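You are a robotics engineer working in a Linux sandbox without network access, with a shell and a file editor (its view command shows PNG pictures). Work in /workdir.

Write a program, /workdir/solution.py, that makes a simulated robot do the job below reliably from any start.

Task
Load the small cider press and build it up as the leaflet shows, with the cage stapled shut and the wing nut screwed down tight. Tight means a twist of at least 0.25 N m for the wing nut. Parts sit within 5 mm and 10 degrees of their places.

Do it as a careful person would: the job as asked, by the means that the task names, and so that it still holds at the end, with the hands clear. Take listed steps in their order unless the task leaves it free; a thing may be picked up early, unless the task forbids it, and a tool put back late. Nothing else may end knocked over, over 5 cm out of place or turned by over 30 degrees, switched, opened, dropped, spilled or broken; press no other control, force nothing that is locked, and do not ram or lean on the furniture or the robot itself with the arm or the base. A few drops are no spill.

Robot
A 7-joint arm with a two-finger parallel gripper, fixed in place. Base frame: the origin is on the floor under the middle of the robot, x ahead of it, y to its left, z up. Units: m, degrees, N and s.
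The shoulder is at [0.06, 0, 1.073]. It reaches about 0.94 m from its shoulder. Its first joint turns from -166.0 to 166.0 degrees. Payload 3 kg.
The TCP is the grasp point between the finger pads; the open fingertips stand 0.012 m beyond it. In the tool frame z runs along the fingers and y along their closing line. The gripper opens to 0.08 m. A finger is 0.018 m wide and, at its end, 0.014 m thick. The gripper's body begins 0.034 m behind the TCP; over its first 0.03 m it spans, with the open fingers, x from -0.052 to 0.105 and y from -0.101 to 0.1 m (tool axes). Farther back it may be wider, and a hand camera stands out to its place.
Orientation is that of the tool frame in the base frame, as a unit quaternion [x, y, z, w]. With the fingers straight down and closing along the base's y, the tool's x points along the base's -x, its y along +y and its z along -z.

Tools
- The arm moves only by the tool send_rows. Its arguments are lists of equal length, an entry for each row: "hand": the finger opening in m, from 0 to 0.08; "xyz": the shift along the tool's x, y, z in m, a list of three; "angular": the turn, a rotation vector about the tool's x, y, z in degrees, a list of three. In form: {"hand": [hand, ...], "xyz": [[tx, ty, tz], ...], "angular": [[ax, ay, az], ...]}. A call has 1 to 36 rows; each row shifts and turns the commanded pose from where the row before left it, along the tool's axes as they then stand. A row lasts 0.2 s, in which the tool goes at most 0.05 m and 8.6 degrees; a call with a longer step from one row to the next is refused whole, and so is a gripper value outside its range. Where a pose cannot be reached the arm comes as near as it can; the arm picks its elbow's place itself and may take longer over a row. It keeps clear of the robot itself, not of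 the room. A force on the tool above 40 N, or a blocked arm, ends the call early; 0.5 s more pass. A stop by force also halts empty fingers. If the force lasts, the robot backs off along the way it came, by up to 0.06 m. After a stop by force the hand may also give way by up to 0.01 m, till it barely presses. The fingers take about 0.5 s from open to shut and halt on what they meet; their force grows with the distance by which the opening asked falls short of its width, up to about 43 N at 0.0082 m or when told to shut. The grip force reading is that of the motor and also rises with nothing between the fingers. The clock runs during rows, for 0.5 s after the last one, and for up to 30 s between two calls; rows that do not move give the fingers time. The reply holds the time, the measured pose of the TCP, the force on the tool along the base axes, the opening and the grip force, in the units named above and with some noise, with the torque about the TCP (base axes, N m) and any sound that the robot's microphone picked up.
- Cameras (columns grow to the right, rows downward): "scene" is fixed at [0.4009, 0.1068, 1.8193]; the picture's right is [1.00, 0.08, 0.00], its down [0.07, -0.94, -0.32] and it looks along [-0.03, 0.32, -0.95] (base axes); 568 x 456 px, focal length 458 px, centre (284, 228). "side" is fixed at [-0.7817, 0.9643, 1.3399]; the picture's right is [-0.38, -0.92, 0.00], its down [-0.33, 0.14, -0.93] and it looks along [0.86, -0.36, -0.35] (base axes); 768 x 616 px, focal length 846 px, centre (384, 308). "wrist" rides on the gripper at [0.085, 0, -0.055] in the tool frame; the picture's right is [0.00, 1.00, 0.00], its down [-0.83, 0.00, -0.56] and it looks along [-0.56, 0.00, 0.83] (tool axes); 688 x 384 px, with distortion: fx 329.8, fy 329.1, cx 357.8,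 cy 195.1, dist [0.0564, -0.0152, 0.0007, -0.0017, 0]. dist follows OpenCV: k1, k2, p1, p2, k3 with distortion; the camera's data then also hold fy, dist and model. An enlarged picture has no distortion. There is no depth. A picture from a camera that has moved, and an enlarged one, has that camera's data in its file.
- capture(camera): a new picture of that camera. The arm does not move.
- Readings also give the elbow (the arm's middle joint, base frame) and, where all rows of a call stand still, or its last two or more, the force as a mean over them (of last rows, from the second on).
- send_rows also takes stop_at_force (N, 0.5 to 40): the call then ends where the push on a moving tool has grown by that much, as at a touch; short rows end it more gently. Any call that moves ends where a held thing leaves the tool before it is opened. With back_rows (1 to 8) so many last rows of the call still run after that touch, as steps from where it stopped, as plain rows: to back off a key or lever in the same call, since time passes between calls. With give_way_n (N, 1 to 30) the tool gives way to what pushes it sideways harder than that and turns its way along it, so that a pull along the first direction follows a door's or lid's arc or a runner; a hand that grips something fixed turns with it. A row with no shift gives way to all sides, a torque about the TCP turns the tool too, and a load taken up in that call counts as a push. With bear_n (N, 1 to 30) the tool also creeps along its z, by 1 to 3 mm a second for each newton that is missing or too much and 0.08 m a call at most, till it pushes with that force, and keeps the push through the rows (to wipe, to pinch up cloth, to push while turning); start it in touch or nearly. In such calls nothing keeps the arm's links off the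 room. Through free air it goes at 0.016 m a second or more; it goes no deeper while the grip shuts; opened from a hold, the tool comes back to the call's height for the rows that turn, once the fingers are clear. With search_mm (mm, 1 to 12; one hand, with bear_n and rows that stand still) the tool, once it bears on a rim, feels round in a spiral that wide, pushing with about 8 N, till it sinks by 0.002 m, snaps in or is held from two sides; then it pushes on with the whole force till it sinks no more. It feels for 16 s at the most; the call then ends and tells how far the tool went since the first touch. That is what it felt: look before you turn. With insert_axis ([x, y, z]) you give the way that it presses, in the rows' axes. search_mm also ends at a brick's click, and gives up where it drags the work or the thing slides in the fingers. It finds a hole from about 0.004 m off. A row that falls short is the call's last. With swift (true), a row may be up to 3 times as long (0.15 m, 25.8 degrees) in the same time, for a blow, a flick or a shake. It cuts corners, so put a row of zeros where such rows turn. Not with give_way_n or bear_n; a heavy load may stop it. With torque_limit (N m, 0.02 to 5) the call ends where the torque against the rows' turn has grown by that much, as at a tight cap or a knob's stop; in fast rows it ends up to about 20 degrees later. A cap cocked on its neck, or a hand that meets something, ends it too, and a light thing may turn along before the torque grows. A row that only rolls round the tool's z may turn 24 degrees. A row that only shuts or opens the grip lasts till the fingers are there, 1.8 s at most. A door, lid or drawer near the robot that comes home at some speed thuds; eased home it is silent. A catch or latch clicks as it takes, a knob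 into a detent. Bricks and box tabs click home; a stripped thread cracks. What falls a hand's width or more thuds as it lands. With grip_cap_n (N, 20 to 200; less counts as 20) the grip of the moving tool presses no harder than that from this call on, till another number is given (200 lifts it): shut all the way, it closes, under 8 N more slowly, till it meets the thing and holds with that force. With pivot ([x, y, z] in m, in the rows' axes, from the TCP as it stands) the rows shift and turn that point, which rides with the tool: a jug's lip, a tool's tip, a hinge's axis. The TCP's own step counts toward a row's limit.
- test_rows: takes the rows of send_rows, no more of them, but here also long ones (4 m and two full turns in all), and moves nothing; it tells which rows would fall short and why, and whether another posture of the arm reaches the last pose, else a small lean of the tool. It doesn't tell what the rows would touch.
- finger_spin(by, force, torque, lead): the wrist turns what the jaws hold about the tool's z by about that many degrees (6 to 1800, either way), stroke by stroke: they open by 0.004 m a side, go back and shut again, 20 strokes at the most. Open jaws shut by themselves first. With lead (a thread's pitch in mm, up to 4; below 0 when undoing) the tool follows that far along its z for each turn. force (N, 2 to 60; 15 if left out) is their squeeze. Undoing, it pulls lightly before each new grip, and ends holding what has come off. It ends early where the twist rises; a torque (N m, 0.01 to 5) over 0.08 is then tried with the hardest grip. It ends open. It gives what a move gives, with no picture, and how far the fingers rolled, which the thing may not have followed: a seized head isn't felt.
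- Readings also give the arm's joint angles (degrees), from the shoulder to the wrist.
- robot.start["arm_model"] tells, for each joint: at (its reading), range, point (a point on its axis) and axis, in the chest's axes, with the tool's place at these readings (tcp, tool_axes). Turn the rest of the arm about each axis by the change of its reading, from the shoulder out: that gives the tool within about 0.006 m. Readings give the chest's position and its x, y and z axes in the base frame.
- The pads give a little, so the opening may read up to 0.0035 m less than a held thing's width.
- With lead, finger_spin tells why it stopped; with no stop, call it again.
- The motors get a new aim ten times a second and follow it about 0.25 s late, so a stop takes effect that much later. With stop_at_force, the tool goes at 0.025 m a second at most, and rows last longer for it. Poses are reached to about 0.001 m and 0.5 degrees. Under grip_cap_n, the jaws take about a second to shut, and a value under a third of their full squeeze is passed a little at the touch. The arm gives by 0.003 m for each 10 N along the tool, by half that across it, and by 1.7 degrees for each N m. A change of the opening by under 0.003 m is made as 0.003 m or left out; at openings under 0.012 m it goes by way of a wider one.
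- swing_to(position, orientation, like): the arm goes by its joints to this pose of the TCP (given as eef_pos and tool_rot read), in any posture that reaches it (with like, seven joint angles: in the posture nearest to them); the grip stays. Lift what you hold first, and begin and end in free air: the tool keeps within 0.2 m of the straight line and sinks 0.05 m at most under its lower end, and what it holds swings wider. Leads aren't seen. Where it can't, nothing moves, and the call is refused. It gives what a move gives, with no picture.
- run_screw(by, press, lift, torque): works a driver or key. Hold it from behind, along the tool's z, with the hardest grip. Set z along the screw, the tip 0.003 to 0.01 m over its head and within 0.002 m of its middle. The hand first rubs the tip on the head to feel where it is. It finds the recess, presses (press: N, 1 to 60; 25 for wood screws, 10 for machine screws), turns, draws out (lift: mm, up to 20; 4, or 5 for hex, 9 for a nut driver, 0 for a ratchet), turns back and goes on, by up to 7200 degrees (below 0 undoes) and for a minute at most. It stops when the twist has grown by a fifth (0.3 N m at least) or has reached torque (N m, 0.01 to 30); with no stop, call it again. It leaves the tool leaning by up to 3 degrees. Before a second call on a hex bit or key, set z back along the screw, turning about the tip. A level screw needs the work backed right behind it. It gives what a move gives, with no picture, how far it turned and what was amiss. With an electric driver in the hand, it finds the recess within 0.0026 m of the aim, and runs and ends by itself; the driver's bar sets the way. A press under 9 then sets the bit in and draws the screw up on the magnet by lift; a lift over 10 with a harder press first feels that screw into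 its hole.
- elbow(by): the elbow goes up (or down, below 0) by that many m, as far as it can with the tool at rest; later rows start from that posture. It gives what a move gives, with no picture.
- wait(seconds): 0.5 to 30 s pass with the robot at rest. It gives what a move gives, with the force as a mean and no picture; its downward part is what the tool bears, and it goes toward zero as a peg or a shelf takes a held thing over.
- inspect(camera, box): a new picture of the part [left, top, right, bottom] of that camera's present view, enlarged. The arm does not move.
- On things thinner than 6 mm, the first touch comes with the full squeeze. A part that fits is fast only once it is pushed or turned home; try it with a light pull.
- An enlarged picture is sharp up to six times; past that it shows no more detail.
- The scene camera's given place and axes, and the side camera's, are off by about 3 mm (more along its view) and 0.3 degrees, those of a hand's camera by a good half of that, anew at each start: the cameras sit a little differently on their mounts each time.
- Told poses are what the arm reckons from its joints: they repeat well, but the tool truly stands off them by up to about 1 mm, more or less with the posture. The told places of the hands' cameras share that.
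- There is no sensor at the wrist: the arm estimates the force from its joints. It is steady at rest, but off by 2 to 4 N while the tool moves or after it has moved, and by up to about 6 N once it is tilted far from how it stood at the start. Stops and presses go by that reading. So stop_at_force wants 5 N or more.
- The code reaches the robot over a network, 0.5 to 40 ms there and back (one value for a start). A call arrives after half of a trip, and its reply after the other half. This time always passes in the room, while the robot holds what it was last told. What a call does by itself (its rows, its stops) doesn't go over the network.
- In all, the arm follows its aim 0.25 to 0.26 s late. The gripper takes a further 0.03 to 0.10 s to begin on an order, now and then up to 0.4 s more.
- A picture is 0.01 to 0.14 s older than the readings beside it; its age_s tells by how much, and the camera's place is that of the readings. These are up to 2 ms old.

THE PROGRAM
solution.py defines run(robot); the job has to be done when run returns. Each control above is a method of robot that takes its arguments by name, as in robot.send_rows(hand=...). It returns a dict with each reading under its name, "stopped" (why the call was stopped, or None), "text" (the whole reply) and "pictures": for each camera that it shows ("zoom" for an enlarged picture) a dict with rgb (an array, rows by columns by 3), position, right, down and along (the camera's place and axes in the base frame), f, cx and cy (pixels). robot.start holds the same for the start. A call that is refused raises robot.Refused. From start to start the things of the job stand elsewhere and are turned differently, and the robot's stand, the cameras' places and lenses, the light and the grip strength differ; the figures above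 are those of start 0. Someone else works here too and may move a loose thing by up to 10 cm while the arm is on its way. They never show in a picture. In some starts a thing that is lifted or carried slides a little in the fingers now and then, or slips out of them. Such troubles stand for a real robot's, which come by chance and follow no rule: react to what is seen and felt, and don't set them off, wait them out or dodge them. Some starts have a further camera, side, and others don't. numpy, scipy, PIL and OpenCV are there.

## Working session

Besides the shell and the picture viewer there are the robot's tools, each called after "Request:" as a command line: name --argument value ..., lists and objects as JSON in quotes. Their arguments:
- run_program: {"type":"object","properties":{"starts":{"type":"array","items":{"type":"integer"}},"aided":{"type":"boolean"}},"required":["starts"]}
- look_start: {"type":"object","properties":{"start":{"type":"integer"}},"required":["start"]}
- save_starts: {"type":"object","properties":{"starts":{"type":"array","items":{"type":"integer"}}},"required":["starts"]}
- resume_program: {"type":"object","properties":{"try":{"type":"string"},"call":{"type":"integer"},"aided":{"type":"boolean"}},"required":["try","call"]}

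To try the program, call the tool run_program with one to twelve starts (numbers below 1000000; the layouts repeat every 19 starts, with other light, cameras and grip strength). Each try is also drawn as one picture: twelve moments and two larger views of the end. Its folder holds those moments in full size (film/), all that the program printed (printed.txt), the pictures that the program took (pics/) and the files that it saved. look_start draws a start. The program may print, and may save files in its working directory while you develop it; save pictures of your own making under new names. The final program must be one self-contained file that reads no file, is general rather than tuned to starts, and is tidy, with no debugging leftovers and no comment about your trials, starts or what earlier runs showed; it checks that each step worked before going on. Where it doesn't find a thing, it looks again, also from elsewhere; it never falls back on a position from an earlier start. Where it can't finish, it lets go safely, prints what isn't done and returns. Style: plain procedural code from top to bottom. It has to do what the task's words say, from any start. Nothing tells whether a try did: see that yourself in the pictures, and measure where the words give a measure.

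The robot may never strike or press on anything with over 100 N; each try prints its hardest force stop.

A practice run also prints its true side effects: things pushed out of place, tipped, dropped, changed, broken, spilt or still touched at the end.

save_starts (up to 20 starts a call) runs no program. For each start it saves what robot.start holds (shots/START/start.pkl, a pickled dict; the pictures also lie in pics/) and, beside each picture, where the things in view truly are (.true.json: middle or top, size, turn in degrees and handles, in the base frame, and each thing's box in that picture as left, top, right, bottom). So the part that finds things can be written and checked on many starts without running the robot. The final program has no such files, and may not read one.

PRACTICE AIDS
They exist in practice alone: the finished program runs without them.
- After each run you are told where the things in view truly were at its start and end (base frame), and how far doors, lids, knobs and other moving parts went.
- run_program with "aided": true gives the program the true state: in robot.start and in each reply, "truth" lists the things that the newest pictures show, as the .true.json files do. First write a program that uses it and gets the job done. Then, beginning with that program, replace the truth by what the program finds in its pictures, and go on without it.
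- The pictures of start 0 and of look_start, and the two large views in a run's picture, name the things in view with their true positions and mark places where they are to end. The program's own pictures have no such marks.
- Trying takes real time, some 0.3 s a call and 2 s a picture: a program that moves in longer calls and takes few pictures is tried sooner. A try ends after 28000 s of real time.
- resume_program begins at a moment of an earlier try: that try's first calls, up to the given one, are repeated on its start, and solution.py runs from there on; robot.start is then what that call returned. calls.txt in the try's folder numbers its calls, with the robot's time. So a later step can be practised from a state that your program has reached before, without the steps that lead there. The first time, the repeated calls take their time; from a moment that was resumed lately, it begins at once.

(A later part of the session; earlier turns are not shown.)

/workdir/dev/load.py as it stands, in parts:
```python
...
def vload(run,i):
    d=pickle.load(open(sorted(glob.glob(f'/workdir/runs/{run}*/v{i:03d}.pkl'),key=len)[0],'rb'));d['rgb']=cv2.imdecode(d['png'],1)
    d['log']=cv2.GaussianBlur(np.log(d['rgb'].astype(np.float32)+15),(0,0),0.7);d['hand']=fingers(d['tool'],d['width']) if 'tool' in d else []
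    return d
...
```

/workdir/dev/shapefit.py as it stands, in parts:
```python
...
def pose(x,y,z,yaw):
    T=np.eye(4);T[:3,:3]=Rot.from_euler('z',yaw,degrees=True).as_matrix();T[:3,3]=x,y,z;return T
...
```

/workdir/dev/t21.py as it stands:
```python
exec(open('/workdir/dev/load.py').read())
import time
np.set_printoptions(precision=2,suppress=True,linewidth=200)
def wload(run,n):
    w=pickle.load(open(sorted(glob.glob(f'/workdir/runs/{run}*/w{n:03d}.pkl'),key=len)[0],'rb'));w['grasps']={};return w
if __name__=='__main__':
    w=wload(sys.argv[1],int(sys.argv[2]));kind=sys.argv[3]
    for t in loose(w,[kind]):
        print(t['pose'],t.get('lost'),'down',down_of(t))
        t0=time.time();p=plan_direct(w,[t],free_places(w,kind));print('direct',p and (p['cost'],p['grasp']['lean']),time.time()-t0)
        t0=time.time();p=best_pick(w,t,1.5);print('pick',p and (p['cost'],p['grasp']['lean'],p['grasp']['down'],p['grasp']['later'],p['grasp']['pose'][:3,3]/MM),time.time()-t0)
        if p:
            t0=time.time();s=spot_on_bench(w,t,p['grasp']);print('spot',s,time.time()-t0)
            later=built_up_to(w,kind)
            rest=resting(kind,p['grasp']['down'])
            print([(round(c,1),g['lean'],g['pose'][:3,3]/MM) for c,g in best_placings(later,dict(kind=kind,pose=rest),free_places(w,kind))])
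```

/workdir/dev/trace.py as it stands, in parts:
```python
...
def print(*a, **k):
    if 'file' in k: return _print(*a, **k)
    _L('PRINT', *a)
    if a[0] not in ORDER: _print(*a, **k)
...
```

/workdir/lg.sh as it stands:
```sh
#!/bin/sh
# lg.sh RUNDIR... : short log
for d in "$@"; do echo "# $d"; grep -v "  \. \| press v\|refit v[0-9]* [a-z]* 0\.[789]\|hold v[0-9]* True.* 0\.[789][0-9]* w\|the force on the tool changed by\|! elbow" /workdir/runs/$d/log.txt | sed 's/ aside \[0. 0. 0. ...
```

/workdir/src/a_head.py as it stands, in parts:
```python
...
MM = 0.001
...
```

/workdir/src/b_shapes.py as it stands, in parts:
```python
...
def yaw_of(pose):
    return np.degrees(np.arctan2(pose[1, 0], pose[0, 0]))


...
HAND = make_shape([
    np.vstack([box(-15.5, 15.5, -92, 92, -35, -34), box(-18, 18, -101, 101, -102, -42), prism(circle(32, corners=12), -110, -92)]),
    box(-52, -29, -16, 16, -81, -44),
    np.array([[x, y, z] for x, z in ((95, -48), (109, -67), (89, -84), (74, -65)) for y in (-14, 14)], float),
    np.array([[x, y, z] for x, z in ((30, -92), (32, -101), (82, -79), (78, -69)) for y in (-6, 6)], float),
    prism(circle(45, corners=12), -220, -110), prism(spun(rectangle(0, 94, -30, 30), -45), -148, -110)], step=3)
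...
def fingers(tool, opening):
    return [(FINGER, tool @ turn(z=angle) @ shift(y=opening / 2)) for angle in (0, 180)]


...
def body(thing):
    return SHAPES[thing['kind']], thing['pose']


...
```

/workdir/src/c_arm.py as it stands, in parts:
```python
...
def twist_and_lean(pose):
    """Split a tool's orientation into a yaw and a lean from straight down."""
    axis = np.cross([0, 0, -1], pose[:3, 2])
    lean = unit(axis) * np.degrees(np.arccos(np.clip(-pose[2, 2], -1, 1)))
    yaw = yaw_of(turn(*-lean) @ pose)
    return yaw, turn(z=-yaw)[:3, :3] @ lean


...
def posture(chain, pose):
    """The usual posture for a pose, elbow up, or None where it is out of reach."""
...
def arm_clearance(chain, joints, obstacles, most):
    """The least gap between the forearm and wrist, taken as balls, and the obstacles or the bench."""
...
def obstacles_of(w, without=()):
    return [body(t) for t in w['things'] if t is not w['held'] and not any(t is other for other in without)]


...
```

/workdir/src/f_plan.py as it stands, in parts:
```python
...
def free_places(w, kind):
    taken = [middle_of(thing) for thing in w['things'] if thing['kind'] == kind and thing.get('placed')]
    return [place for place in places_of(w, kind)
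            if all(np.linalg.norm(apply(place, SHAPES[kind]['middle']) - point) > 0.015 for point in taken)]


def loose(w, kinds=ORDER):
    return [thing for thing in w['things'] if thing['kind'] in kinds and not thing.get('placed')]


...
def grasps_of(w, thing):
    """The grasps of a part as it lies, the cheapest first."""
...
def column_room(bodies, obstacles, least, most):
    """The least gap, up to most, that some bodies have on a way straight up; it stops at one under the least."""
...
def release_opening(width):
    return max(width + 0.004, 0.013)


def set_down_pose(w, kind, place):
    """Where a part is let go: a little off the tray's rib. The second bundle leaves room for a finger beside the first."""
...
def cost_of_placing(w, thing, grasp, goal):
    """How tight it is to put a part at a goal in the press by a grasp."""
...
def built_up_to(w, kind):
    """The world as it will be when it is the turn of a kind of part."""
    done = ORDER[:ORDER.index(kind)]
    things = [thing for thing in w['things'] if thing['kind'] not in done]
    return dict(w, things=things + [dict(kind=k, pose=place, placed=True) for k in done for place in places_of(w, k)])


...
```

```bash
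cd /workdir && export OMP_NUM_THREADS=1 OPENBLAS_NUM_THREADS=1; cat > dev/t26.py <<'E'
exec(open('/workdir/dev/t21.py').read().split("if __name__")[0])
w=wload(sys.argv[1],int(sys.argv[2]));kind=sys.argv[3]
t=loose(w,[kind])[0]
for W in (w,built_up_to(w,kind)):
  goal=free_places(W,kind)[0];pose=set_down_pose(W,kind,goal);obs=obstacles_of(W,[t])
  print('yaw',yaw_of(goal))
  for g in grasps_of(w,t)[:60]:
    if abs(abs(g['pose'][0,3])-.019)>.001 and abs(abs(g['pose'][0,3])-.032)>.001: continue
    op=release_opening(g['width']);tool=pose@g['pose']
    hr=column_room([(HAND,tool)],obs,.003,.009);fr=column_room(fingers(tool,op),obs,.0006,.003)
    if hr<.002: continue
    who=[(o['kind'],round(column_room(fingers(tool,op),[body(o)],-1,.003)/MM,1)) for o in W['things'] if o is not t and column_room(fingers(tool,op),[body(o)],-1,.003)<.002]
    j=posture(W['chain'],tool)
    print((g['pose'][:3,3]/MM).round(),round(twist_and_lean(g['pose'])[0]),g['lean'],'hand',round(hr/MM,1),'fing',round(fr/MM,1),who,'arm',j is not None and round(arm_clearance(W['chain'],j,obs,.02)/MM,1),round(cost_of_placing(W,t,g,goal),2))
E
python3 dev/t26.py 035_start50 217 board; cat src/e_find.py
```

```text
yaw -44.988726004746574
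[-19.  25.  32.] 0 17 hand 8.3 fing 0.4 [('press', np.float64(2.0)), ('cage', np.float64(0.4))] arm 20.0 inf
[19. 25. 32.] 180 17 hand 8.3 fing 0.8 [('press', np.float64(1.9)), ('cage', np.float64(0.8))] arm 20.0 inf
[-32.  25.  32.] 0 0 hand 3.0 fing -4.9 [('cage', np.float64(-4.9))] arm 20.0 inf
[-32.  25.  32.] 180 0 hand 3.0 fing -4.9 [('cage', np.float64(-4.9))] arm 20.0 inf
[32. 25. 32.] 0 0 hand 3.0 fing -5.1 [('cage', np.float64(-5.1))] arm 20.0 inf
[32. 25. 32.] 180 0 hand 3.0 fing -5.1 [('cage', np.float64(-5.1))] arm 20.0 inf
[-19.  25.  32.] 0 24 hand 6.3 fing 0.3 [('press', np.float64(1.3)), ('cage', np.float64(0.3))] arm 20.0 inf
[19. 25. 32.] 180 24 hand 6.1 fing 0.8 [('press', np.float64(1.2)), ('cage', np.float64(0.8))] arm 20.0 inf
[-32.  25.  32.] 0 9 hand 9.0 fing -4.9 [('cage', np.float64(-4.9))] arm 20.0 inf
[32. 25. 32.] 180 9 hand 9.0 fing -4.8 [('cage', np.float64(-4.8))] arm 20.0 inf
[-19.  25.  32.] 180 -17 hand 3.4 fing 0.4 [('press', np.float64(2.0)), ('cage', np.float64(0.4))] arm False inf
[19. 25. 32.] 0 -17 hand 3.4 fing 0.8 [('press', np.float64(1.9)), ('cage', np.float64(0.8))] arm 20.0 inf
yaw -44.988726004746574
[-19.  25.  32.] 0 17 hand 8.3 fing 0.9 [('press', np.float64(2.0)), ('cage', np.float64(0.9))] arm 20.0 inf
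[19. 25. 32.] 180 17 hand 8.3 fing 1.2 [('press', np.float64(1.9)), ('cage', np.float64(1.2))] arm 20.0 inf
[-32.  25.  32.] 0 0 hand 3.0 fing -3.9 [('cage', np.float64(-3.9))] arm 20.0 inf
[-32.  25.  32.] 180 0 hand 3.0 fing -3.9 [('cage', np.float64(-3.9))] arm 20.0 inf
[32. 25. 32.] 0 0 hand 3.0 fing -4.8 [('cage', np.float64(-4.8))] arm 20.0 inf
[32. 25. 32.] 180 0 hand 3.0 fing -4.8 [('cage', np.float64(-4.8))] arm 20.0 inf
[-19.  25.  32.] 0 24 hand 6.2 fing 0.7 [('press', np.float64(1.3)), ('cage', np.float64(0.7))] arm 20.0 1.84
[19. 25. 32.] 180 24 hand 6.2 fing 1.2 [('press', np.float64(1.2)), ('cage', np.float64(1.2))] arm 20.0 1.61
[-32.  25.  32.] 0 9 hand 9.0 fing -3.9 [('cage', np.float64(-3.9))] arm 20.0 inf
[32. 25. 32.] 180 9 hand 9.0 fing -4.7 [('cage', np.float64(-4.7))] arm 20.0 inf
[-19.  25.  32.] 180 -17 hand 3.4 fing 0.9 [('press', np.float64(2.0)), ('cage', np.float64(0.9))] arm False inf
[19. 25. 32.] 0 -17 hand 3.4 fing 1.2 [('press', np.float64(1.9)), ('cage', np.float64(1.2))] arm 20.0 inf


# ---------------------------------------------------------------- finding things

# Log red/green, log green/blue and log green of each thing against the bench's wood: the mean and the spread.
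COLOURS = {
    'press': ((0.75, -0.1, -0.8), (0.25, 0.12, 0.5)), 'plate': ((0.73, -0.12, -0.75), (0.22, 0.1, 0.4)),
    'leaflet': ((-0.19, -0.22, 0.5), (0.07, 0.08, 0.5)), 'nut': ((-0.2, -0.25, -1.1), (0.11, 0.13, 0.5)),
    'bundle': ((-0.02, 0.25, 0.42), (0.06, 0.07, 0.35)), 'cage': ((0.12, 0.13, -0.2), (0.08, 0.13, 0.5)),
    'block': ((0.21, 0.07, -0.38), (0.075, 0.1, 0.4)), 'board': ((0.065, 0.14, 0.1), (0.06, 0.06, 0.45)),
    'holder': ((0.02, 0.12, 0.37), (0.055, 0.06, 0.3)), 'staple': ((0.05, 0.63, 0.15), (0.11, 0.2, 0.6)),
    'bench': ((0, 0.02, 0), (0.08, 0.08, 0.6)), 'iron': ((-0.2, -0.25, -1.15), (0.15, 0.18, 0.6)),
}
# How a part that has fallen over may lie: the direction of its frame that then points down.
DOWNS = dict(bundle=[(0, -1, 0), (0, 1, 0)], cage=[(0, 1, 0), (0, -1, 0)], staple=[(1, 0, 0), (0, 1, 0)],
             board=[(0, 0, 1), (0, 0.73, 0.68), (0, -0.92, 0.4)], block=[(1, 0, 0), (0, 1, 0)], plate=[(0, 0, 1), (1, 0, 0)],
             nut=[(0.3, 1, 0), (0, 1, 0), (-0.3, 1, 0), (0, 0.67, 0.74)])
FARTHEST = 1.02  # nothing farther from the robot's middle could be reached
SYMMETRY = dict(plate=10, nut=180, block=180, holder=180, staple=180)


def likeness(view, kind):
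    """From 0 to 1, how much each pixel has the colour of a kind of thing."""
    if 'tones' not in view:
        tones = view['log'] @ np.float32([[1, 0, 0], [-1, 1, 1], [0, -1, 0]])
        some = tones[::4, ::4].reshape(-1, 3)
        wood = some[(some[:, 0] > 0) & (some[:, 0] < 0.4) & (some[:, 1] > 0.12) & (some[:, 1] < 0.45)]
        view['tones'] = tones - np.median(wood if len(wood) > 50 else some, axis=0)
    mean, spread = np.float32(COLOURS[kind])
    return np.exp(-0.5 * (((view['tones'] - mean) / spread) ** 2).sum(2))


def bench_mask(view):
    """The hull of the largest wooden face in a picture."""
    wood = cv2.morphologyEx((likeness(view, 'bench') > 0.3).astype(np.uint8), cv2.MORPH_OPEN, np.ones((7, 7)))
    outlines = cv2.findContours(wood, cv2.RETR_EXTERNAL, cv2.CHAIN_APPROX_SIMPLE)[0]
    if view['camera'] == 'wrist' or not outlines:
        return np.ones_like(wood)
    return cv2.dilate(cv2.fillConvexPoly(wood * 0, cv2.convexHull(max(outlines, key=cv2.contourArea)), 1), np.ones((15, 15)))


def silhouette(view, bodies):
    mask = np.zeros(view['rgb'].shape[:2], np.uint8)
    for shape, pose in bodies:
        for solid in shape['solids']:
            cv2.fillConvexPoly(mask, cv2.convexHull(np.clip(project(view, apply(pose, solid)), -9999, 9999).astype(np.int32)), 1)
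    return mask > 0


def sample(image, pixels):
    return cv2.remap(image, (pixels - 0.5).astype(np.float32), None, cv2.INTER_LINEAR)


def edge_field(view):
    """The direction of the edges as a doubled angle, near 1 in length where they are strong."""
    if 'field' not in view:
        slope = (cv2.Sobel(view['log'], -1, 1, 0) + 1j * cv2.Sobel(view['log'], -1, 0, 1)) / 8
        field = (slope ** 2).sum(2) / ((np.abs(slope) ** 2).sum(2) + 0.045 ** 2)
        blur = 1.3 * max(1, pixels_per_mm(view, on_level(view, view['centre'], BENCH + 0.03)[0]))
        view['field'] = cv2.GaussianBlur(np.dstack([field.real, field.imag]).astype(np.float32), (0, 0), blur)
    return view['field']


def grid(reach, step):
    line = np.arange(-reach, reach + step / 2, step)
    return np.stack([*np.meshgrid(line, line), np.zeros((len(line), len(line)))], axis=2)


def shifts_within(reach, step):
    return grid(reach, step).reshape(-1, 3)


def colour_spots(view, kind, centre, reach, others, count, height=None):
    """The places on the bench, about a centre, that have most of a thing's colour."""
    shape, step = SHAPES[kind], 4 * MM
    points = grid(reach, step) + [*centre[:2], BENCH + (0.7 * shape['high'][2] if height is None else height)]
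    free, pixels = bench_mask(view) * ~silhouette(view, [*others, *view['hand']]), project(view, points)
    colour, edges = (cv2.GaussianBlur(sample(image * free, pixels), (0, 0), 0.25 * shape['radius'] / step)
                     for image in (likeness(view, kind), np.linalg.norm(edge_field(view), axis=2) ** 2))
    amount = colour * np.sqrt(edges) * (np.linalg.norm(points[..., :2], axis=2) < FARTHEST)
    spots = []
    while len(spots) < count and amount.max() > 0.01:
        spots.append(points.reshape(-1, 3)[amount.argmax()])
        amount[np.linalg.norm(points - spots[-1], axis=2) < 0.7 * shape['radius']] = 0
    return spots


def match_edges(view, shape, poses, shifts, others=(), count=1):
    """Of all the poses with all the shifts, the few that lay most of a shape's edges on the picture's."""
    found, covered = [], silhouette(view, [*others, *view['hand']]).astype(np.float32)
    for pose in poses:
        points, _, normals, outline = seen_edges(view, shape, pose, most=220)
        if len(points) > 10:
            pixels = project(view, shifts[:, None] + points)
            doubled = np.c_[normals[:, 0] ** 2 - normals[:, 1] ** 2, 2 * normals.prod(1)] * (0.5 + outline[:, None])
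            field = sample(edge_field(view), pixels) * (1 - sample(covered, pixels))[..., None]
            marks = np.einsum('spk,pk->s', field, doubled) / (0.5 + outline).sum()
            found.append((marks.max(), shift(*shifts[marks.argmax()]) @ pose))
    return [pose for _, pose in sorted(found, key=lambda f: -f[0])[:count]]


def evidence(view, kind, pose, others=()):
    """From 0 to 1, how well a picture bears out a thing at a pose, by its outlines and its colour."""
    shape = SHAPES[kind]
    pixels, eye = np.argwhere(silhouette(view, [(shape, pose)]).T) + 0.5, view['pose'][:3, 3]
    pixels = pixels[::1 + len(pixels) // 400]
    distance = np.linalg.norm(apply(pose, shape['middle']) - eye) - 0.4 * shape['radius']
    points = eye + distance * unit(on_level(view, pixels, BENCH) - eye)
    seen = ~np.any([hidden(points, eye, *other) for other in [*others, *view['hand']]] + [np.zeros(len(points))], axis=0)
    if seen.sum() < max(30, 0.3 * len(seen)):
        return 0.0
    colour = sample(likeness(view, kind), pixels[None, seen]).mean() / (0.3 if kind == 'holder' else 0.4)
    mark = edge_support(view, shape, pose, others) * min(1, colour)
    if kind == 'cage':
        eyes = apply(pose, np.vstack([level(circle(5.4, x, EYE_Y, 12), EYE_TOP) for x in (-EYE_X, EYE_X)]) * MM)
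        mark *= 0.6 + sample(likeness(view, 'iron'), project(view, eyes)[None]).mean()
    return mark


def search(view, kind, centre, reach, others, downs):
    """Where a thing of a kind most likely lies on the bench about a centre, in one of some attitudes: (evidence, pose)."""
    shape = SHAPES[kind]
    shifts = shifts_within(0.45 * shape['radius'] + 0.006, 2.5 * MM)
    best = 0.0, None
    for spot in colour_spots(view, kind, centre, reach, others, 5):
        for down in downs:
            upright = down[2] < -0.9
            turns = np.arange(0, SYMMETRY.get(kind, 360) if upright or kind == 'block' else 360, np.clip(0.4 / shape['radius'], 6, 10))
            poses = [shift(*spot[:2], BENCH) @ turn(z=angle) @ resting(kind, down) for angle in turns]
            poses = [fit(view, shape, pose, others) for pose in match_edges(view, shape, poses, shifts, others, 3)]
            if kind == 'cage' and upright and poses:
                poses += [fit(view, shape, poses[0] @ turn(z=angle), others) for angle in SLAT_ANGLES[[2, 3, 5, 6]]]
            found = [(evidence(view, kind, pose, others) * (1 if upright else 0.95), pose)
                     for pose in poses if clearance([(shape, pose)], others, 0) > -0.006]
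            best = max([best, *found], key=lambda f: f[0])
        if best[0] > 0.6:
            break
    return best


def find_parts(view, kinds, centre, reach, others, least, fallen_too):
    """Find things of these kinds. The surest are taken first, so that they don't distract from the rest."""
    found, missing = [], list(kinds)
    for needed in np.arange(0.5, least - 0.01, -0.1):
        for kind in list(missing):
            downs = [UPRIGHT] * (kind != 'staple') + DOWNS.get(kind, []) * fallen_too
            mark, pose = search(view, kind, centre, reach, others + [body(thing) for thing in found], downs)
            if mark > needed:
                found.append(dict(kind=kind, pose=pose))
                missing.remove(kind)
    return found


def find_press(view, chain, centre, reach):
    """The press by its red tray, with its spout on the robot's side; None if the picture doesn't show it."""
    shape = SHAPES['press']
    for spot in colour_spots(view, 'press', centre, reach, [], 1, FLOOR * MM):
        poses = [shift(*spot[:2], BENCH) @ turn(z=angle) for angle in bearing(chain, spot)[0] - 90 + np.arange(-88, 89, 4)]
        pose = match_edges(view, shape, poses, shifts_within(0.02, 2.5 * MM))[0]
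        pose = fit(view, shape, pose)
        if evidence(view, 'press', pose) > 0.2:
            return pose
    return None


def find_leaflet(view, press):
    """The leaflet that stands behind the press: (evidence, pose)."""
    shape, paper = SHAPES['leaflet'], cv2.GaussianBlur(likeness(view, 'leaflet'), (0, 0), 2)
    along, up = np.linspace(-0.2, 0.2, 30), np.linspace(0.05, 0.6, 8)
    inside = np.vstack([level(np.c_[along, 0 * along + 0.006], 0.012), *[np.outer(up, [0, 0.135, 0.27]) + [x, 0, 0] for x in (-0.203, 0.203)]])
    outside = np.vstack([level(np.c_[along, 0 * along - 0.008], 0), *[np.outer(up, [0, 0.135, 0.27]) + [x, 0, 0] for x in (-0.219, 0.219)]])
    shifts = grid(0.3, 5 * MM)[40:100].reshape(-1, 3) @ press[:3, :3].T
    found = []
    for angle in range(-30, 31, 2):
        pose = press @ shift(y=0.2) @ turn(z=angle)
        marks = sum(sign * sample(paper, project(view, shifts[:, None] + apply(pose, points))).mean(1)
                    for sign, points in ((1, inside), (-1, outside)))
        found.append((marks.max(), shift(*shifts[marks.argmax()]) @ pose))
    mark, pose = max(found, key=lambda f: f[0])
    return mark, fit(view, shape, pose, spreads=(4, 3, 2))
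```

```bash
cd /workdir && W=190 ./lg.sh 035_start55 | grep -v "nut gap\|found v[0-9]* \[\]" | awk '$1>274' | head -40; W=190 ./lg.sh 035_start53 | grep -v "nut gap\|found v[0-9]* \[\]" | head -50;  W=190 ./lg.sh 035_start39 035_start49 | grep -B3 -A4 "travel failed"
```

```text
278 block True [ 0.5 -0.7  0. ] -1.3
278 == pick plate [0.611, 0.178, 0.751] at [ 0.  0. 22.] lean 0 cost 0.0
292   ! send_rows {} ['stopped in row 3: the held thing left the tool']
292 travel failed [  20.1   24.3    2.3  120.6   -1.1   35.2 -168.4] [  4.  248.  122.4] [-0.2  0.1  3.5]
293 == look round ['plate']
299 found v64 [('plate', [0.602, 0.198, 0.751], 0, None)]
299 == pick plate [0.602, 0.198, 0.751] at [ 0.  0. 22.] lean 0 cost 0.0
311   ! send_rows {} ['heard: thud', 'stopped in row 12: the held thing left the tool']
311 travel failed [ 34.3  16.    2.9 108.7  -0.9  55.1  27.4] [  0.3 -91.1 -11.6] [-0.1  0.   4.6]
312 == look round ['plate']
315 found v68 [('plate', [0.58, 0.18, 0.751], -131, None)]
315 == look round ['plate']
318 found v69 [('plate', [0.581, 0.18, 0.751], -120, None)]
318 == look round ['plate']
321 found v70 [('plate', [0.581, 0.18, 0.751], 25, None)]
321 == look round ['plate']
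324 found v71 [('plate', [0.581, 0.18, 0.751], -7, None)]
324 Not done: no plate can be reached. Still to be fitted: plate, nut.
326 end 517.4
# 035_start53
30 survey ['pr', 'le', 'pl', 'bu', 'bu', 'ho', 'bo', 'bo', 'ca', 'ca', 'bl', 'bl', 'nu', 'st', 'st'] mount [-2.   1.1 -0.3] [0. 0. 0.]
30 == pick bundle [0.165, 0.556, 0.771] at [19. 30. 56.] lean 17 cost 1.8
35 refit v5 bundle 0 [-0.  0.  0.] [-0. -0. -0.]
36 == pick bundle [0.087, 0.582, 0.771] at [19. 30. 56.] lean 17 cost 1.8
53 bundle down 0.1
57 bundle True [ 0.1  1.1 -0. ] 0.5
57 == pick bundle [0.431, 0.218, 0.771] at [-19.  30.  56.] lean 24 cost 1.9
67   ! send_rows {} ['stopped in row 7: the held thing left the tool']
68 hold v13 True [0.1 0.6 0.1] [-0.3 -1.9  0.8] 0.39 w 0.0294
70 == look round ['bundle']
74 found v14 [('bundle', [0.428, 0.212, 0.771], 105, None)]
74 == pick bundle [0.428, 0.212, 0.771] at [19. 30. 56.] lean 17 cost 1.7
85   ! send_rows {} ['stopped in row 5: the held thing left the tool']
85 travel failed [ 39.5  -0.4   1.7 144.6 -23.4  44.4 -51.2] [130.2  36.8  -5.8] [-7.1 -0.2 23.3]
85 == bench [0.64 0.34]
87 == look round ['bundle']
91 refit v18 bundle 0 [-0.  0.  0.] [-0.  0. -0.]
93 found v19 [('bundle', [0.46, 0.237, 0.763], -107, None)]
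93 == look round ['bundle']
96 found v20 [('bundle', [0.459, 0.238, 0.763], -106, None)]
96 == look round ['bundle']
99 found v21 [('bundle', [0.46, 0.238, 0.763], 73, None)]
99 == look round ['bundle']
102 found v22 [('bundle', [0.46, 0.238, 0.763], -107, None)]
102 Not done: no bundle can be reached. Still to be fitted: bundle, cage, staple, board, block, plate, nut.
104 end 163.3
265 plate True [ 0.4 -0.1  0. ] 1.7
265 == pick nut [0.547, 0.166, 0.755] at [ 0.  0. 16.] lean 9 cost 0.1
277   ! send_rows {} ['heard: thud', 'stopped in row 10: the held thing left the tool']
277 travel failed [ 37.2   5.8   0.  125.9  -7.1  55.5 -33.3] [102.6 -86.9  14.5] [ 0.1 -0.2  0.1]
278 == look round ['nut']
281 found v63 [('nut', [0.497, 0.279, 0.755], 91, None)]
281 == pick nut [0.497, 0.279, 0.755] at [ 0.  0. 16.] lean 0 cost 0.6
295 nut down -0.0
--
252 board True [0.7 0.7 0. ] 0.1
252 == pick block [0.155, 0.607, 0.75] at [ 0. 38. 20.] lean 0 cost 0.9
264   ! send_rows {} ['stopped in row 6: the held thing left the tool']
264 travel failed [ 66.5  21.2   7.2 119.1  -5.   39.7 -99.3] [ -55.2 -205.6   20.9] [-0.5 -1.2 48.2]
265 == look round ['block']
268 found v59 [('block', [0.235, 0.57, 0.75], 81, None)]
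268 == pick block [0.235, 0.57, 0.75] at [  0. -38.  20.] lean 0 cost 0.9
285 block down -0.3
```

```bash
cd /workdir && cat src/c_arm.py
```

```text
# ---------------------------------------------------------------- the arm

REACH = 0.7145  # from the shoulder to the wrist joint, with the elbow still a little bent
# The forearm as balls: how far back from the wrist joint, how far along that joint's axis, and the radius.
FOREARM = np.array([[0, 0, 66], [0, 75, 60], [70, 80, 50], [135, 65, 50], [190, 15, 64], [270, 0, 62]]) * MM


def read_arm(w, reply):
    """Take the readings of a reply into the world's state."""
    tool = shift(*reply['eef_pos'])
    tool[:3, :3] = Rotation.from_quat(reply['tool_rot']).as_matrix()
    w.update(tool=tool, joints=np.array(reply['joint angles'], float), width=reply['grip_width'],
             force=np.array(reply.get('mean force', reply['force']), float), moment=np.array(reply['moment'], float),
             stopped=reply['stopped'], said=reply['text'])


def arm_chain(start):
    """Joint axes and tool pose in the base frame, at the readings of the start."""
    model = start['arm_model']
    chest = shift(*start['chest position'])
    chest[:3, :3] = np.array(start['chest axes']).T
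    tool = shift(*model['tcp'])
    tool[:3, :3] = Rotation.from_matrix(np.array(model['tool_axes']).T).as_matrix()
    return dict(at=np.array(model['at']), limits=np.array(model['range']), points=apply(chest, model['point']),
                axes=unit(np.array(model['axis']) @ chest[:3, :3].T), tool=chest @ tool)


def forward(chain, joints):
    """Tool pose, and the point and axis of each joint, at these joint angles."""
    rotation, offset = np.eye(3), np.zeros(3)
    points, axes = np.empty((7, 3)), np.empty((7, 3))
    for i, angle in enumerate(np.radians(joints - chain['at'])):
        points[i], axes[i] = rotation @ chain['points'][i] + offset, rotation @ chain['axes'][i]
        rotation = rotation @ cv2.Rodrigues(chain['axes'][i] * angle)[0]
        offset = points[i] - rotation @ chain['points'][i]
    moved = shift(*offset)
    moved[:3, :3] = rotation
    return moved @ chain['tool'], points, axes


def solve_joints(chain, pose, joints, swivel=0.8):
    """Joint angles near the given ones that reach a pose with some room to spare, or None."""
    if wrist_distance(chain, pose) > REACH + 0.002:
        return None
    low, high = chain['limits'].T + np.array([[6], [-6]])
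    low[3] = 33
    joints, ease = np.clip(joints, low, high), np.array([1, 1, swivel, 1, 1, 1, 1])
    for _ in range(40):
        now, points, axes = forward(chain, joints)
        twist = cv2.Rodrigues(pose[:3, :3] @ now[:3, :3].T)[0].ravel()
        error = np.r_[pose[:3, 3] - now[:3, 3], 0.3 * twist]
        if np.linalg.norm(error) < 0.0005:
            return joints
        jacobian = np.vstack([np.cross(axes, now[:3, 3] - points).T, 0.3 * axes.T]) * ease
        step = jacobian.T @ np.linalg.solve(jacobian @ jacobian.T + 2e-5 * np.eye(6), error) * ease
        joints = np.clip(joints + np.degrees(step) / max(1, np.abs(step).max() / 0.35), low, high)
    return None


def wrist_distance(chain, pose):
    """The least distance from the shoulder to the wrist joint with the tool at a pose."""
    behind = inverse(pose)[:3] @ np.r_[chain['points'][0], 1] - [0, 0, -0.207]
    return np.hypot(np.hypot(behind[0], behind[1]) - 0.088, behind[2])


def bearing(chain, point):
    """Direction and level distance of a point from the shoulder."""
    x, y = (point - chain['points'][0])[:2]
    return np.degrees(np.arctan2(y, x)), np.hypot(x, y)


def elbow_aside(chain, joints):
    """How far the elbow stands from the upright plane through the shoulder and the wrist."""
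    points = forward(chain, joints)[1]
    return abs((points[3] - points[0]) @ turn(z=bearing(chain, points[4])[0])[:3, 1])


def twist_and_lean(pose):
    """Split a tool's orientation into a yaw and a lean from straight down."""
    axis = np.cross([0, 0, -1], pose[:3, 2])
    lean = unit(axis) * np.degrees(np.arccos(np.clip(-pose[2, 2], -1, 1)))
    yaw = yaw_of(turn(*-lean) @ pose)
    return yaw, turn(z=-yaw)[:3, :3] @ lean


def tool_pose(point, yaw, lean=0.0):
    """The tool at a point, its x towards yaw; a lean above 0 lifts the camera's side."""
    return shift(*point) @ turn(z=yaw) @ turn(x=180) @ turn(y=lean)


def posture(chain, pose):
    """The usual posture for a pose, elbow up, or None where it is out of reach."""
    azimuth = bearing(chain, apply(pose, [0, 0, -0.207]))[0]
    roll = wrap(225 + azimuth - twist_and_lean(pose)[0]) - 45
    for seed in [roll] + ([roll - 360 * np.sign(roll + 45)] if abs(roll + 45) > 150 else []):
        joints = solve_joints(chain, pose, np.array([azimuth, 35, 0, 90, 0, 55, seed]), swivel=0.2)
        if joints is not None and elbow_aside(chain, joints) < 0.08:
            return joints
    return None


def arm_clearance(chain, joints, obstacles, most):
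    """The least gap between the forearm and wrist, taken as balls, and the obstacles or the bench."""
    _, points, axes = forward(chain, joints)
    balls = np.vstack([points[4] + FOREARM[:, :2] @ [-axes[4], axes[5]], points[6] - np.outer([0.09, 0.145], axes[6])])
    radii = np.r_[FOREARM[:, 2], 0.052, 0.054]
    for shape, pose in obstacles:
        local = apply(inverse(pose), balls)
        for ball, radius in zip(local, radii):
            if np.linalg.norm(ball - shape['middle']) < shape['radius'] + radius + most:
                nearest = np.linalg.norm(ball - shape['probes'], axis=1).min()
                if shape['radius'] > 0.2:
                    nearest = min(nearest, gap_to_points(shape, ball[None], 0.1))
                most = min(most, nearest - radius)
    return min(most, (balls[:, 2] - radii).min() - BENCH)


def send(w, poses, opening=None, **options):
    """Send one row for each pose. Returns False if the call was stopped."""
    if opening is not None:
        w['opening'] = float(np.clip(opening, 0, 0.08))
    for first in range(0, len(poses), 36):
        rows = poses[first:first + 36]
        steps = [inverse(a) @ b for a, b in zip([w['aim']] + rows, rows)]
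        read_arm(w, w['robot'].send_rows(hand=[w['opening']] * len(steps), xyz=[s[:3, 3].tolist() for s in steps],
                                         angular=[rotation_of(s).tolist() for s in steps], **options))
        distance, angle = apart(rows[-1], w['tool'])
        if w['stopped'] or distance > 0.012 or angle > 4:
            w['aim'] = w['tool']
            return False
        w['aim'] = rows[-1]
        if 'leant on' in w['said']:
            w['stopped'] = 'the arm touched something'
            return False
    return True


def move(w, poses, step=0.04, opening=None, **options):
    """Go through the poses in rows of at most this length (one, or one for each pose). Returns False if stopped on the way."""
    poses = [w['aim']] + list(poses)
    distances, angles = np.transpose(list(map(apart, poses, poses[1:])))
    lengths = np.maximum(distances / step, angles / np.minimum(8, 1 + 250 * step))
    rows, done = [], 0
    for i in range(1, len(poses)):
        bends = i == len(poses) - 1 or unit(poses[i][:3, 3] - poses[i - 1][:3, 3]) @ unit(poses[i + 1][:3, 3] - poses[i][:3, 3]) < 0.95
        if bends:
            marks = np.r_[0, np.cumsum(lengths[done:i])] + 1e-9 * np.arange(i - done + 1)
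            count = max(1, int(np.ceil(marks[-1] - 1e-6)))
            for place in np.interp(np.arange(1, count + 1) * marks[-1] / count, marks, np.arange(done, i + 1)):
                k = min(int(place), i - 1)
                rows.append(between(poses[k], poses[k + 1], place - k))
            done = i
    return send(w, rows, opening, **options)


def settle(w):
    """In free air, take up what is left between the pose aimed at and the one reached."""
    goal = w['aim']
    for _ in range(2):
        distance, angle = apart(goal, w['tool'])
        if distance < 0.0006 and angle < 0.45:
            break
        w['aim'] = between(goal, w['tool'], 0.8)
        if not send(w, [goal, goal], stop_at_force=8):
            break


def set_fingers(w, opening, **options):
    send(w, [w['aim']], opening, **options)


def obstacles_of(w, without=()):
    return [body(t) for t in w['things'] if t is not w['held'] and not any(t is other for other in without)]


def carried(w, tool):
    """The gripper and what it holds, with the tool at a pose."""
    bodies = gripper(tool, max(w['width'], w['opening']))
    if w['held']:
        bodies.append((SHAPES[w['held']['kind']], tool @ w['held']['in_hand']))
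    return bodies


# ---------------------------------------------------------------- finding a way

PER_DEGREE = 0.004  # a state is the tool's point, yaw and lean, the angles counted as this many m a degree


def state_of(chain, pose, joints):
    """The state of a pose. Its yaw is not wrapped, so that it tells how the last joint stands."""
    yaw, lean = twist_and_lean(pose)
    near = 180 + bearing(chain, pose[:3, 3])[0] - joints[6]
    return np.r_[pose[:3, 3], np.r_[near + wrap(yaw - near), lean[:2]] * PER_DEGREE]


def pose_of(state):
    return shift(*state[:3]) @ turn(z=state[3] / PER_DEGREE) @ turn(*state[4:] / PER_DEGREE) @ turn(x=180)


def room_at(w, pose, obstacles):
    bodies = carried(w, pose)
    return min(clearance(bodies, obstacles), lowest(bodies), bearing(w['chain'], pose[:3, 3])[1] - 0.3)


def joints_at(w, state, obstacles, joints=None):
    """Joint angles that reach a state with the arm clear, or None."""
    chain, azimuth = w['chain'], bearing(w['chain'], state[:3])[0]
    if joints is None:
        joints = np.array([azimuth, 35, 0, 90, 0, 55, 180 + azimuth - state[3] / PER_DEGREE])
    joints = solve_joints(chain, pose_of(state), joints, swivel=0.4)
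    return joints if joints is not None and arm_clearance(chain, joints, obstacles, 0.005) >= 0.004 else None


def leg_between(w, a, b, obstacles, needed):
    """The (pose, room) pairs along a straight line between two (state, joints), or else the state at which it is blocked."""
    (start, joints), (end, last_joints) = a, b
    length, done, states, rooms = np.linalg.norm(end - start), 0.0, [], [0.008]
    while done < length:
        done = min(length, done + max(0.008, 1.6 * rooms[-1]))
        states.append(start + (end - start) * done / length)
        rooms.append(room_at(w, pose_of(states[-1]), obstacles))
        if rooms[-1] < needed(states[-1]):
            return None, states[-1]
    for state in states:
        joints = joints_at(w, state, obstacles, joints)
        if joints is None:
            return None, state
    if abs(joints[6] - last_joints[6]) > 90:
        return None, (start + end) / 2
    return list(zip(map(pose_of, states), rooms[1:])), None


def passes_near(states, point):
    """For each two states, whether the line between them passes near a point."""
    lines, offsets = states - states[:, None], (point - states)[:, None]
    shares = np.clip((lines * offsets).sum(2) / ((lines ** 2).sum(2) + 1e-12), 0, 1)
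    return np.linalg.norm(offsets - shares[..., None] * lines, axis=2) < 0.025


def via_states(chain, nodes, attempt):
    """States that a way may pass: at first in rows above the straight line, then scattered about those known to be free."""
    start, end = nodes[0][0], nodes[1][0]
    low, high = sorted((start[2], end[2]))
    if attempt == 0:
        heights = np.unique(np.r_[np.arange(high, low - 0.001, -0.035), np.arange(high, high + 0.2, 0.035)])
        shares = np.linspace(0, 1, int(np.clip(np.linalg.norm(end - start) / 0.13, 2, 7)) + 1)
        states = np.array([(start + share * (end - start)) * [1, 1, 0, 1, 1, 1] + [0, 0, z, 0, 0, 0] for share in shares for z in heights])
        pulls = np.zeros(len(states))
    else:
        chance = np.random.default_rng(attempt)
        states = np.array([nodes[i][0] for i in chance.integers(len(nodes), size=50)])
        states += chance.normal([0, 0, 0.015, 0, 0, 0], [0.025, 0.025, 0.025, 0.06, 0.01, 0.03], states.shape)
        pulls = chance.uniform(0, 0.06, len(states))
    for state, pull in zip(states, pulls):
        azimuth, radius = bearing(chain, state[:3])
        wanted = max(radius - pull, min(0.42, bearing(chain, start[:3])[1], bearing(chain, end[:3])[1]))
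        state[:2] += (wanted - radius) * turn(z=azimuth)[:2, 0]
    return states


def find_way(w, goal, goal_joints):
    """A short and low way to the goal, as (pose, room) pairs, or None.

    The best way through a net of states is tried leg by leg, and those near a
    block are shunned. Above its ends a way may be as narrow as it is there.
    """
    chain, obstacles = w['chain'], obstacles_of(w)
    nodes = [(state_of(chain, pose, joints), joints) for pose, joints in ((w['aim'], w['joints']), (goal, goal_joints))]
    columns = [[room_at(w, raised(pose, height), obstacles) for height in np.arange(0, 0.1, 0.015)] for pose in (w['aim'], goal)]
    ends = [(state, min(rooms[0], max(min(rooms), 0.003)) - 0.0015) for (state, _), rooms in zip(nodes, columns)]
    legs = {}

    def needed(state):
        return min(0.016, *(room + 0.25 * np.linalg.norm(np.delete(state - end, 2)) for end, room in ends))

    for attempt in range(7):
        for state in via_states(chain, nodes, attempt):
            joints = joints_at(w, state, obstacles) if room_at(w, pose_of(state), obstacles) >= needed(state) else None
            if joints is not None:
                nodes.append((state, joints))
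        states = np.array([state for state, _ in nodes])
        lengths, heights = np.linalg.norm(states - states[:, None], axis=2), (states[:, 2] + states[:, 2:3]) / 2 - BENCH
        plain = 0.02 + lengths * (1 + 4 * heights * bool(w['held']) + (1 + attempt) * lengths)
        costs = plain + 0.1 * sum(passes_near(states, block) for _, block in legs.values() if block is not None)
        for _ in range(80):
            for pair, (_, block) in legs.items():
                costs[pair] = plain[pair] if block is None else np.inf
            before, route = dijkstra(costs, indices=0, return_predecessors=True)[1], [1]
            if before[1] < 0:
                break
            while route[0]:
                route.insert(0, before[route[0]])
            for pair in zip(route, route[1:]):
                if pair not in legs:
                    legs[pair] = leg_between(w, nodes[pair[0]], nodes[pair[1]], obstacles, needed)
                if legs[pair][1] is not None:
                    costs += 0.1 * passes_near(states, legs[pair][1])
                    break
            else:
                return [step for pair in zip(route, route[1:]) for step in legs[pair][0]]
    return None


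def set_elbow(w):
    """Bring the elbow, which drifts as the tool moves, back to its usual place. Small swings keep the tool where it is."""
    chain, aim, first = w['chain'], w['aim'], w['joints']
    usual = posture(chain, aim)
    if usual is None or np.linalg.norm(forward(chain, usual)[1] - forward(chain, first)[1], axis=1)[3:5] @ [0.25, 1] < 0.012:
        return
    for share in np.linspace(0, 1, int(np.abs(usual - first).max() / 12) + 2)[1:]:
        like = solve_joints(chain, aim, first + share * (usual - first))
        if like is None or np.abs(like - w['joints']).max() > 25 or w['stopped']:
            return
        try:
            read_arm(w, w['robot'].swing_to(position=aim[:3, 3].tolist(), like=like.tolist(),
                                            orientation=Rotation.from_matrix(aim[:3, :3]).as_quat().tolist()))
        except w['robot'].Refused:
            return
        w['aim'] = w['tool'] if w['stopped'] else aim


def safe_stretch(w, way):
    """How many steps of a way the arm can take before its drifting elbow has to be brought back."""
    chain, joints, obstacles = w['chain'], w['joints'], obstacles_of(w)
    for count, (pose, _) in enumerate(way):
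        joints = solve_joints(chain, pose, joints, swivel=0.95)
        if count and (joints is None or elbow_aside(chain, joints) > 0.12):
            return count
        if joints is None:
            return 1
        room = arm_clearance(chain, joints, obstacles, 0.015)
        usual = posture(chain, pose) if room < 0.015 else None
        if usual is not None and arm_clearance(chain, usual, obstacles, 0.02) > room + 0.004:
            return max(1, count)
    return len(way)


def travel(w, goal):
    """Go to a pose round everything, slowly where there is little room. Returns False if it doesn't get there."""
    goal_joints = posture(w['chain'], goal)
    for _ in range(3):
        way, arrived = None if goal_joints is None else find_way(w, goal, goal_joints), True
        if way is None:
            return False
        while way and arrived:
            count = safe_stretch(w, way)
            poses, rooms = zip(*way[:count])
            way, arrived = way[count:], move(w, poses, np.clip(2.2 * np.array(rooms), 0.008, 0.028 if w['held'] else 0.045))
            if not w['stopped']:
                set_elbow(w)
            if w['stopped']:
                return False
        if arrived:
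            return True
    return False
```

```bash
cd /workdir && for d in runs/02[2-9]_* runs/03[0-9]_*; do [ -f $d/log.txt ] || continue; awk -v d=${d#runs/} '/== pick/{k=$5; n0=$1; t0=$NF; c++} /left the tool/{s=$0; getline; sub(/.*stopped in/,"",s); z=$0; sub(/.* z /,"",z); sub(/ F.*/,"",z); print d, "carry",c,k, n0, $1, $4 " rows", substr(s,1,8), "z",z}' $d/log.txt; done; echo; for d in runs/02[2-9]_* runs/03[0-9]_*; do [ -f $d/log.txt ] && echo -n "$(basename $d):$(grep -c '== pick' $d/log.txt) "; done; W=170 ./lg.sh 035_start46 035_start56 | grep "look round\|found v[0-9]* \[(\|hold\|refit\|bench"
```

```text
022_start1 carry 1 bundle [16 [26 31 rows  row 4:  z 116.2
022_start1 carry 10 block [197 [209 28 rows  row 17: z 260.2
023_start6 carry 8 board [171 [181 7 rows  row 7:  z 63.0
023_start8 carry 18 nut [355 [367 22 rows  row 16: z 231.1
027_start19 carry 12 block [248 [259 22 rows  row 4:  z 98.2
027_start29 carry 7 staple [155 [170 23 rows  row 4:  z 108.1
028_start29 carry 5 block [337 [348 19 rows  row 10: z 208.1
032_start24 carry 3 cage [62 [75 18 rows  row 4:  z 190.8
035_start39 carry 12 nut [265 [277 17 rows  row 10: z 229.7
035_start49 carry 11 block [252 [264 25 rows  row 6:  z 149.4
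035_start53 carry 3 bundle [57 [67 7 rows  row 7:  z 88.8
035_start53 carry 4 bundle [74 [85 24 rows  row 5:  z 172.8
035_start55 carry 12 plate [278 [292 17 rows  row 3:  z 113.1
035_start55 carry 13 plate [299 [311 17 rows  row 12: z 256.2

022_start1:15 022_start2:7 022_start3:15 022_start4:9 023_start11:15 023_start5:18 023_start6:12 023_start7:11 023_start8:18 023_start9:1 024_start8:1 025_start0:0 026_start0:0 027_start19:16 027_start21:14 027_start25:14 027_start26:16 027_start28:15 027_start29:7 028_start29:8 029_start19:2 030_start19:5 031_start8:14 032_start20:3 032_start22:13 032_start23:7 032_start24:4 032_start27:9 032_start30:3 032_start31:7 032_start33:12 032_start34:7 032_start35:4 032_start36:3 032_start37:3 033_start24:14 034_start24:16 035_start32:12 035_start39:13 035_start42:20 035_start46:15 035_start49:15 035_start50:21 035_start53:4 035_start54:20 035_start55:13 035_start56:14 182 == bench [0.65 0.18]
228 == bench [ 0.59 -0.32]
270 == bench [0.62 0.24]
284 refit v66 block 0.69 [ 0.8  1.9 -0. ] [ 0.  -0.   0.7]
110 == bench [0.22 0.66]
161 refit v34 staple 0.66 [ 0.6 -0.8  0. ] [-0.  -0.   1.1]
291 refit v65 nut 0 [ 0. -0.  0.] [-0.  0.  0.]
```

```bash
cd /workdir && export OMP_NUM_THREADS=1 OPENBLAS_NUM_THREADS=1; python3 - <<'E'
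exec(open('/workdir/dev/load.py').read())
a=vload('035_start55',68)['rgb'];b=vload('035_start53',19)['rgb'];c=vload('035_start53',20)['rgb'];d=vload('035_start53',18)['rgb']
import cv2
ims=[cv2.resize(x[60:330,170:560],None,fx=2,fy=2,interpolation=cv2.INTER_CUBIC) for x in (a,b,c,d)]
cv2.imwrite('a.png',np.vstack([np.hstack(ims[:2]),np.hstack(ims[2:])])[...,::-1])
E
cat dev/load.py | head -60
```

```text
import glob,sys,pickle,json
for _f in sorted(glob.glob('/workdir/src/*.py')): exec(compile(open(_f).read(),_f,'exec'))
NAMES={'pulp bundle':('bundle',31),'cage half':('cage',34.4),'cage staple':('staple',0),'half-moon board':('board',31),'press block':('block',0),'pressure plate':('plate',0),'wing nut':('nut',0),'staple block':('holder',0)}
def from_truth(t):
    k,o=NAMES[t['name']]
    return dict(kind=k,pose=shift(t['centre'][0],t['centre'][1],t['foot_top_z'][0]+(0.021 if k=='staple' else 0))@turn(z=t['yaw'])@shift(y=-o*MM))
def truth(s):
    T={}
    for c in ['scene','wrist','side']:
        for t in json.load(open(f'/workdir/shots/{s}/pics/000_{c}.true.json'))['things']:T[(t['name'],tuple(t['centre']))]=t
    L=[from_truth(t) for t in T.values() if t['name']!='staple block']
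    st=[t for t in L if t['kind']=='staple'];h=between(st[0]['pose'],st[1]['pose'],.5);h[2,3]=.74
    return L+[dict(kind='holder',pose=h)]
def start(s): return pickle.load(open(f'/workdir/shots/{s}/start.pkl','rb'))
def views(s):
    f=sorted(glob.glob(f'/workdir/runs/*_start{s}/views.pkl'))[-1];d=pickle.load(open(f,'rb'))
    for v in d['V'].values(): v['log']=cv2.GaussianBlur(np.log(v['rgb'].astype(np.float32)+15),(0,0),0.7)
    return d
def save(name,ims,cols=3,scale=1):
    from PIL import Image
    ims=[cv2.resize(i,None,fx=scale,fy=scale,interpolation=cv2.INTER_AREA) if scale!=1 else i for i in ims]
    H=max(i.shape[0] for i in ims);W=max(i.shape[1] for i in ims);R=-(-len(ims)//cols);o=np.zeros((R*H,cols*W,3),np.uint8)
    for k,i in enumerate(ims):o[k//cols*H:k//cols*H+i.shape[0],k%cols*W:k%cols*W+i.shape[1]]=i
    Image.fromarray(o).save('/workdir/'+name)
def draw(view,bodies,im=None,col=(0,255,0),k=1,r=0):
    im=cv2.resize(view['rgb'],None,fx=k,fy=k,interpolation=cv2.INTER_CUBIC) if im is None else im
    for sh,p in bodies:
        px=seen_edges(view,sh,p,most=2000)[1]*k
        for x,y in px.astype(int): im[y:y+1+(k>1),x:x+1+(k>1)]=col
    return im
def world(s):
    FX=pickle.load(open('/workdir/dev/fixed.pkl','rb'))[s];st=start(s)
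    P=dict(kind='press',pose=pickle.load(open('/workdir/dev/press.pkl','rb'))[s])
    w=dict(chain=arm_chain(st),held=None,grasps={},press=P,things=[P,dict(kind='leaflet',pose=FX['leaflet'])]+truth(s),opening=.08)
    w['bench']=cv2.convexHull(np.vstack([apply(t['pose'],SHAPES[t['kind']]['corners'])[:,:2] for t in w['things']]).astype(np.float32))
    read_arm(w,st);w['aim']=w['tool'];return w
def vload(run,i):
    d=pickle.load(open(sorted(glob.glob(f'/workdir/runs/{run}*/v{i:03d}.pkl'),key=len)[0],'rb'));d['rgb']=cv2.imdecode(d['png'],1)
    d['log']=cv2.GaussianBlur(np.log(d['rgb'].astype(np.float32)+15),(0,0),0.7);d['hand']=fingers(d['tool'],d['width']) if 'tool' in d else []
    return d
def vbodies(v): return [(SHAPES[t['kind']],v['tool']@t['in_hand'] if i in v['held'] else t['pose']) for i,t in enumerate(v['things'])]
def vdraw(v,k=1):
    im=cv2.resize(v['rgb'],None,fx=k,fy=k,interpolation=cv2.INTER_CUBIC);B=vbodies(v)
    for i,(sh,p) in enumerate(B):
        for x,y in (seen_edges(v,sh,p,B[:i]+B[i+1:]+v['hand'],most=900)[1]*k).astype(int): im[y,x]=(0,255,0)
    return im
def show(run,ids,cols=3,over=True,k=1): save('a.png',[vdraw(vload(run,i),k) if over else vload(run,i)['rgb'] for i in ids],cols)
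```

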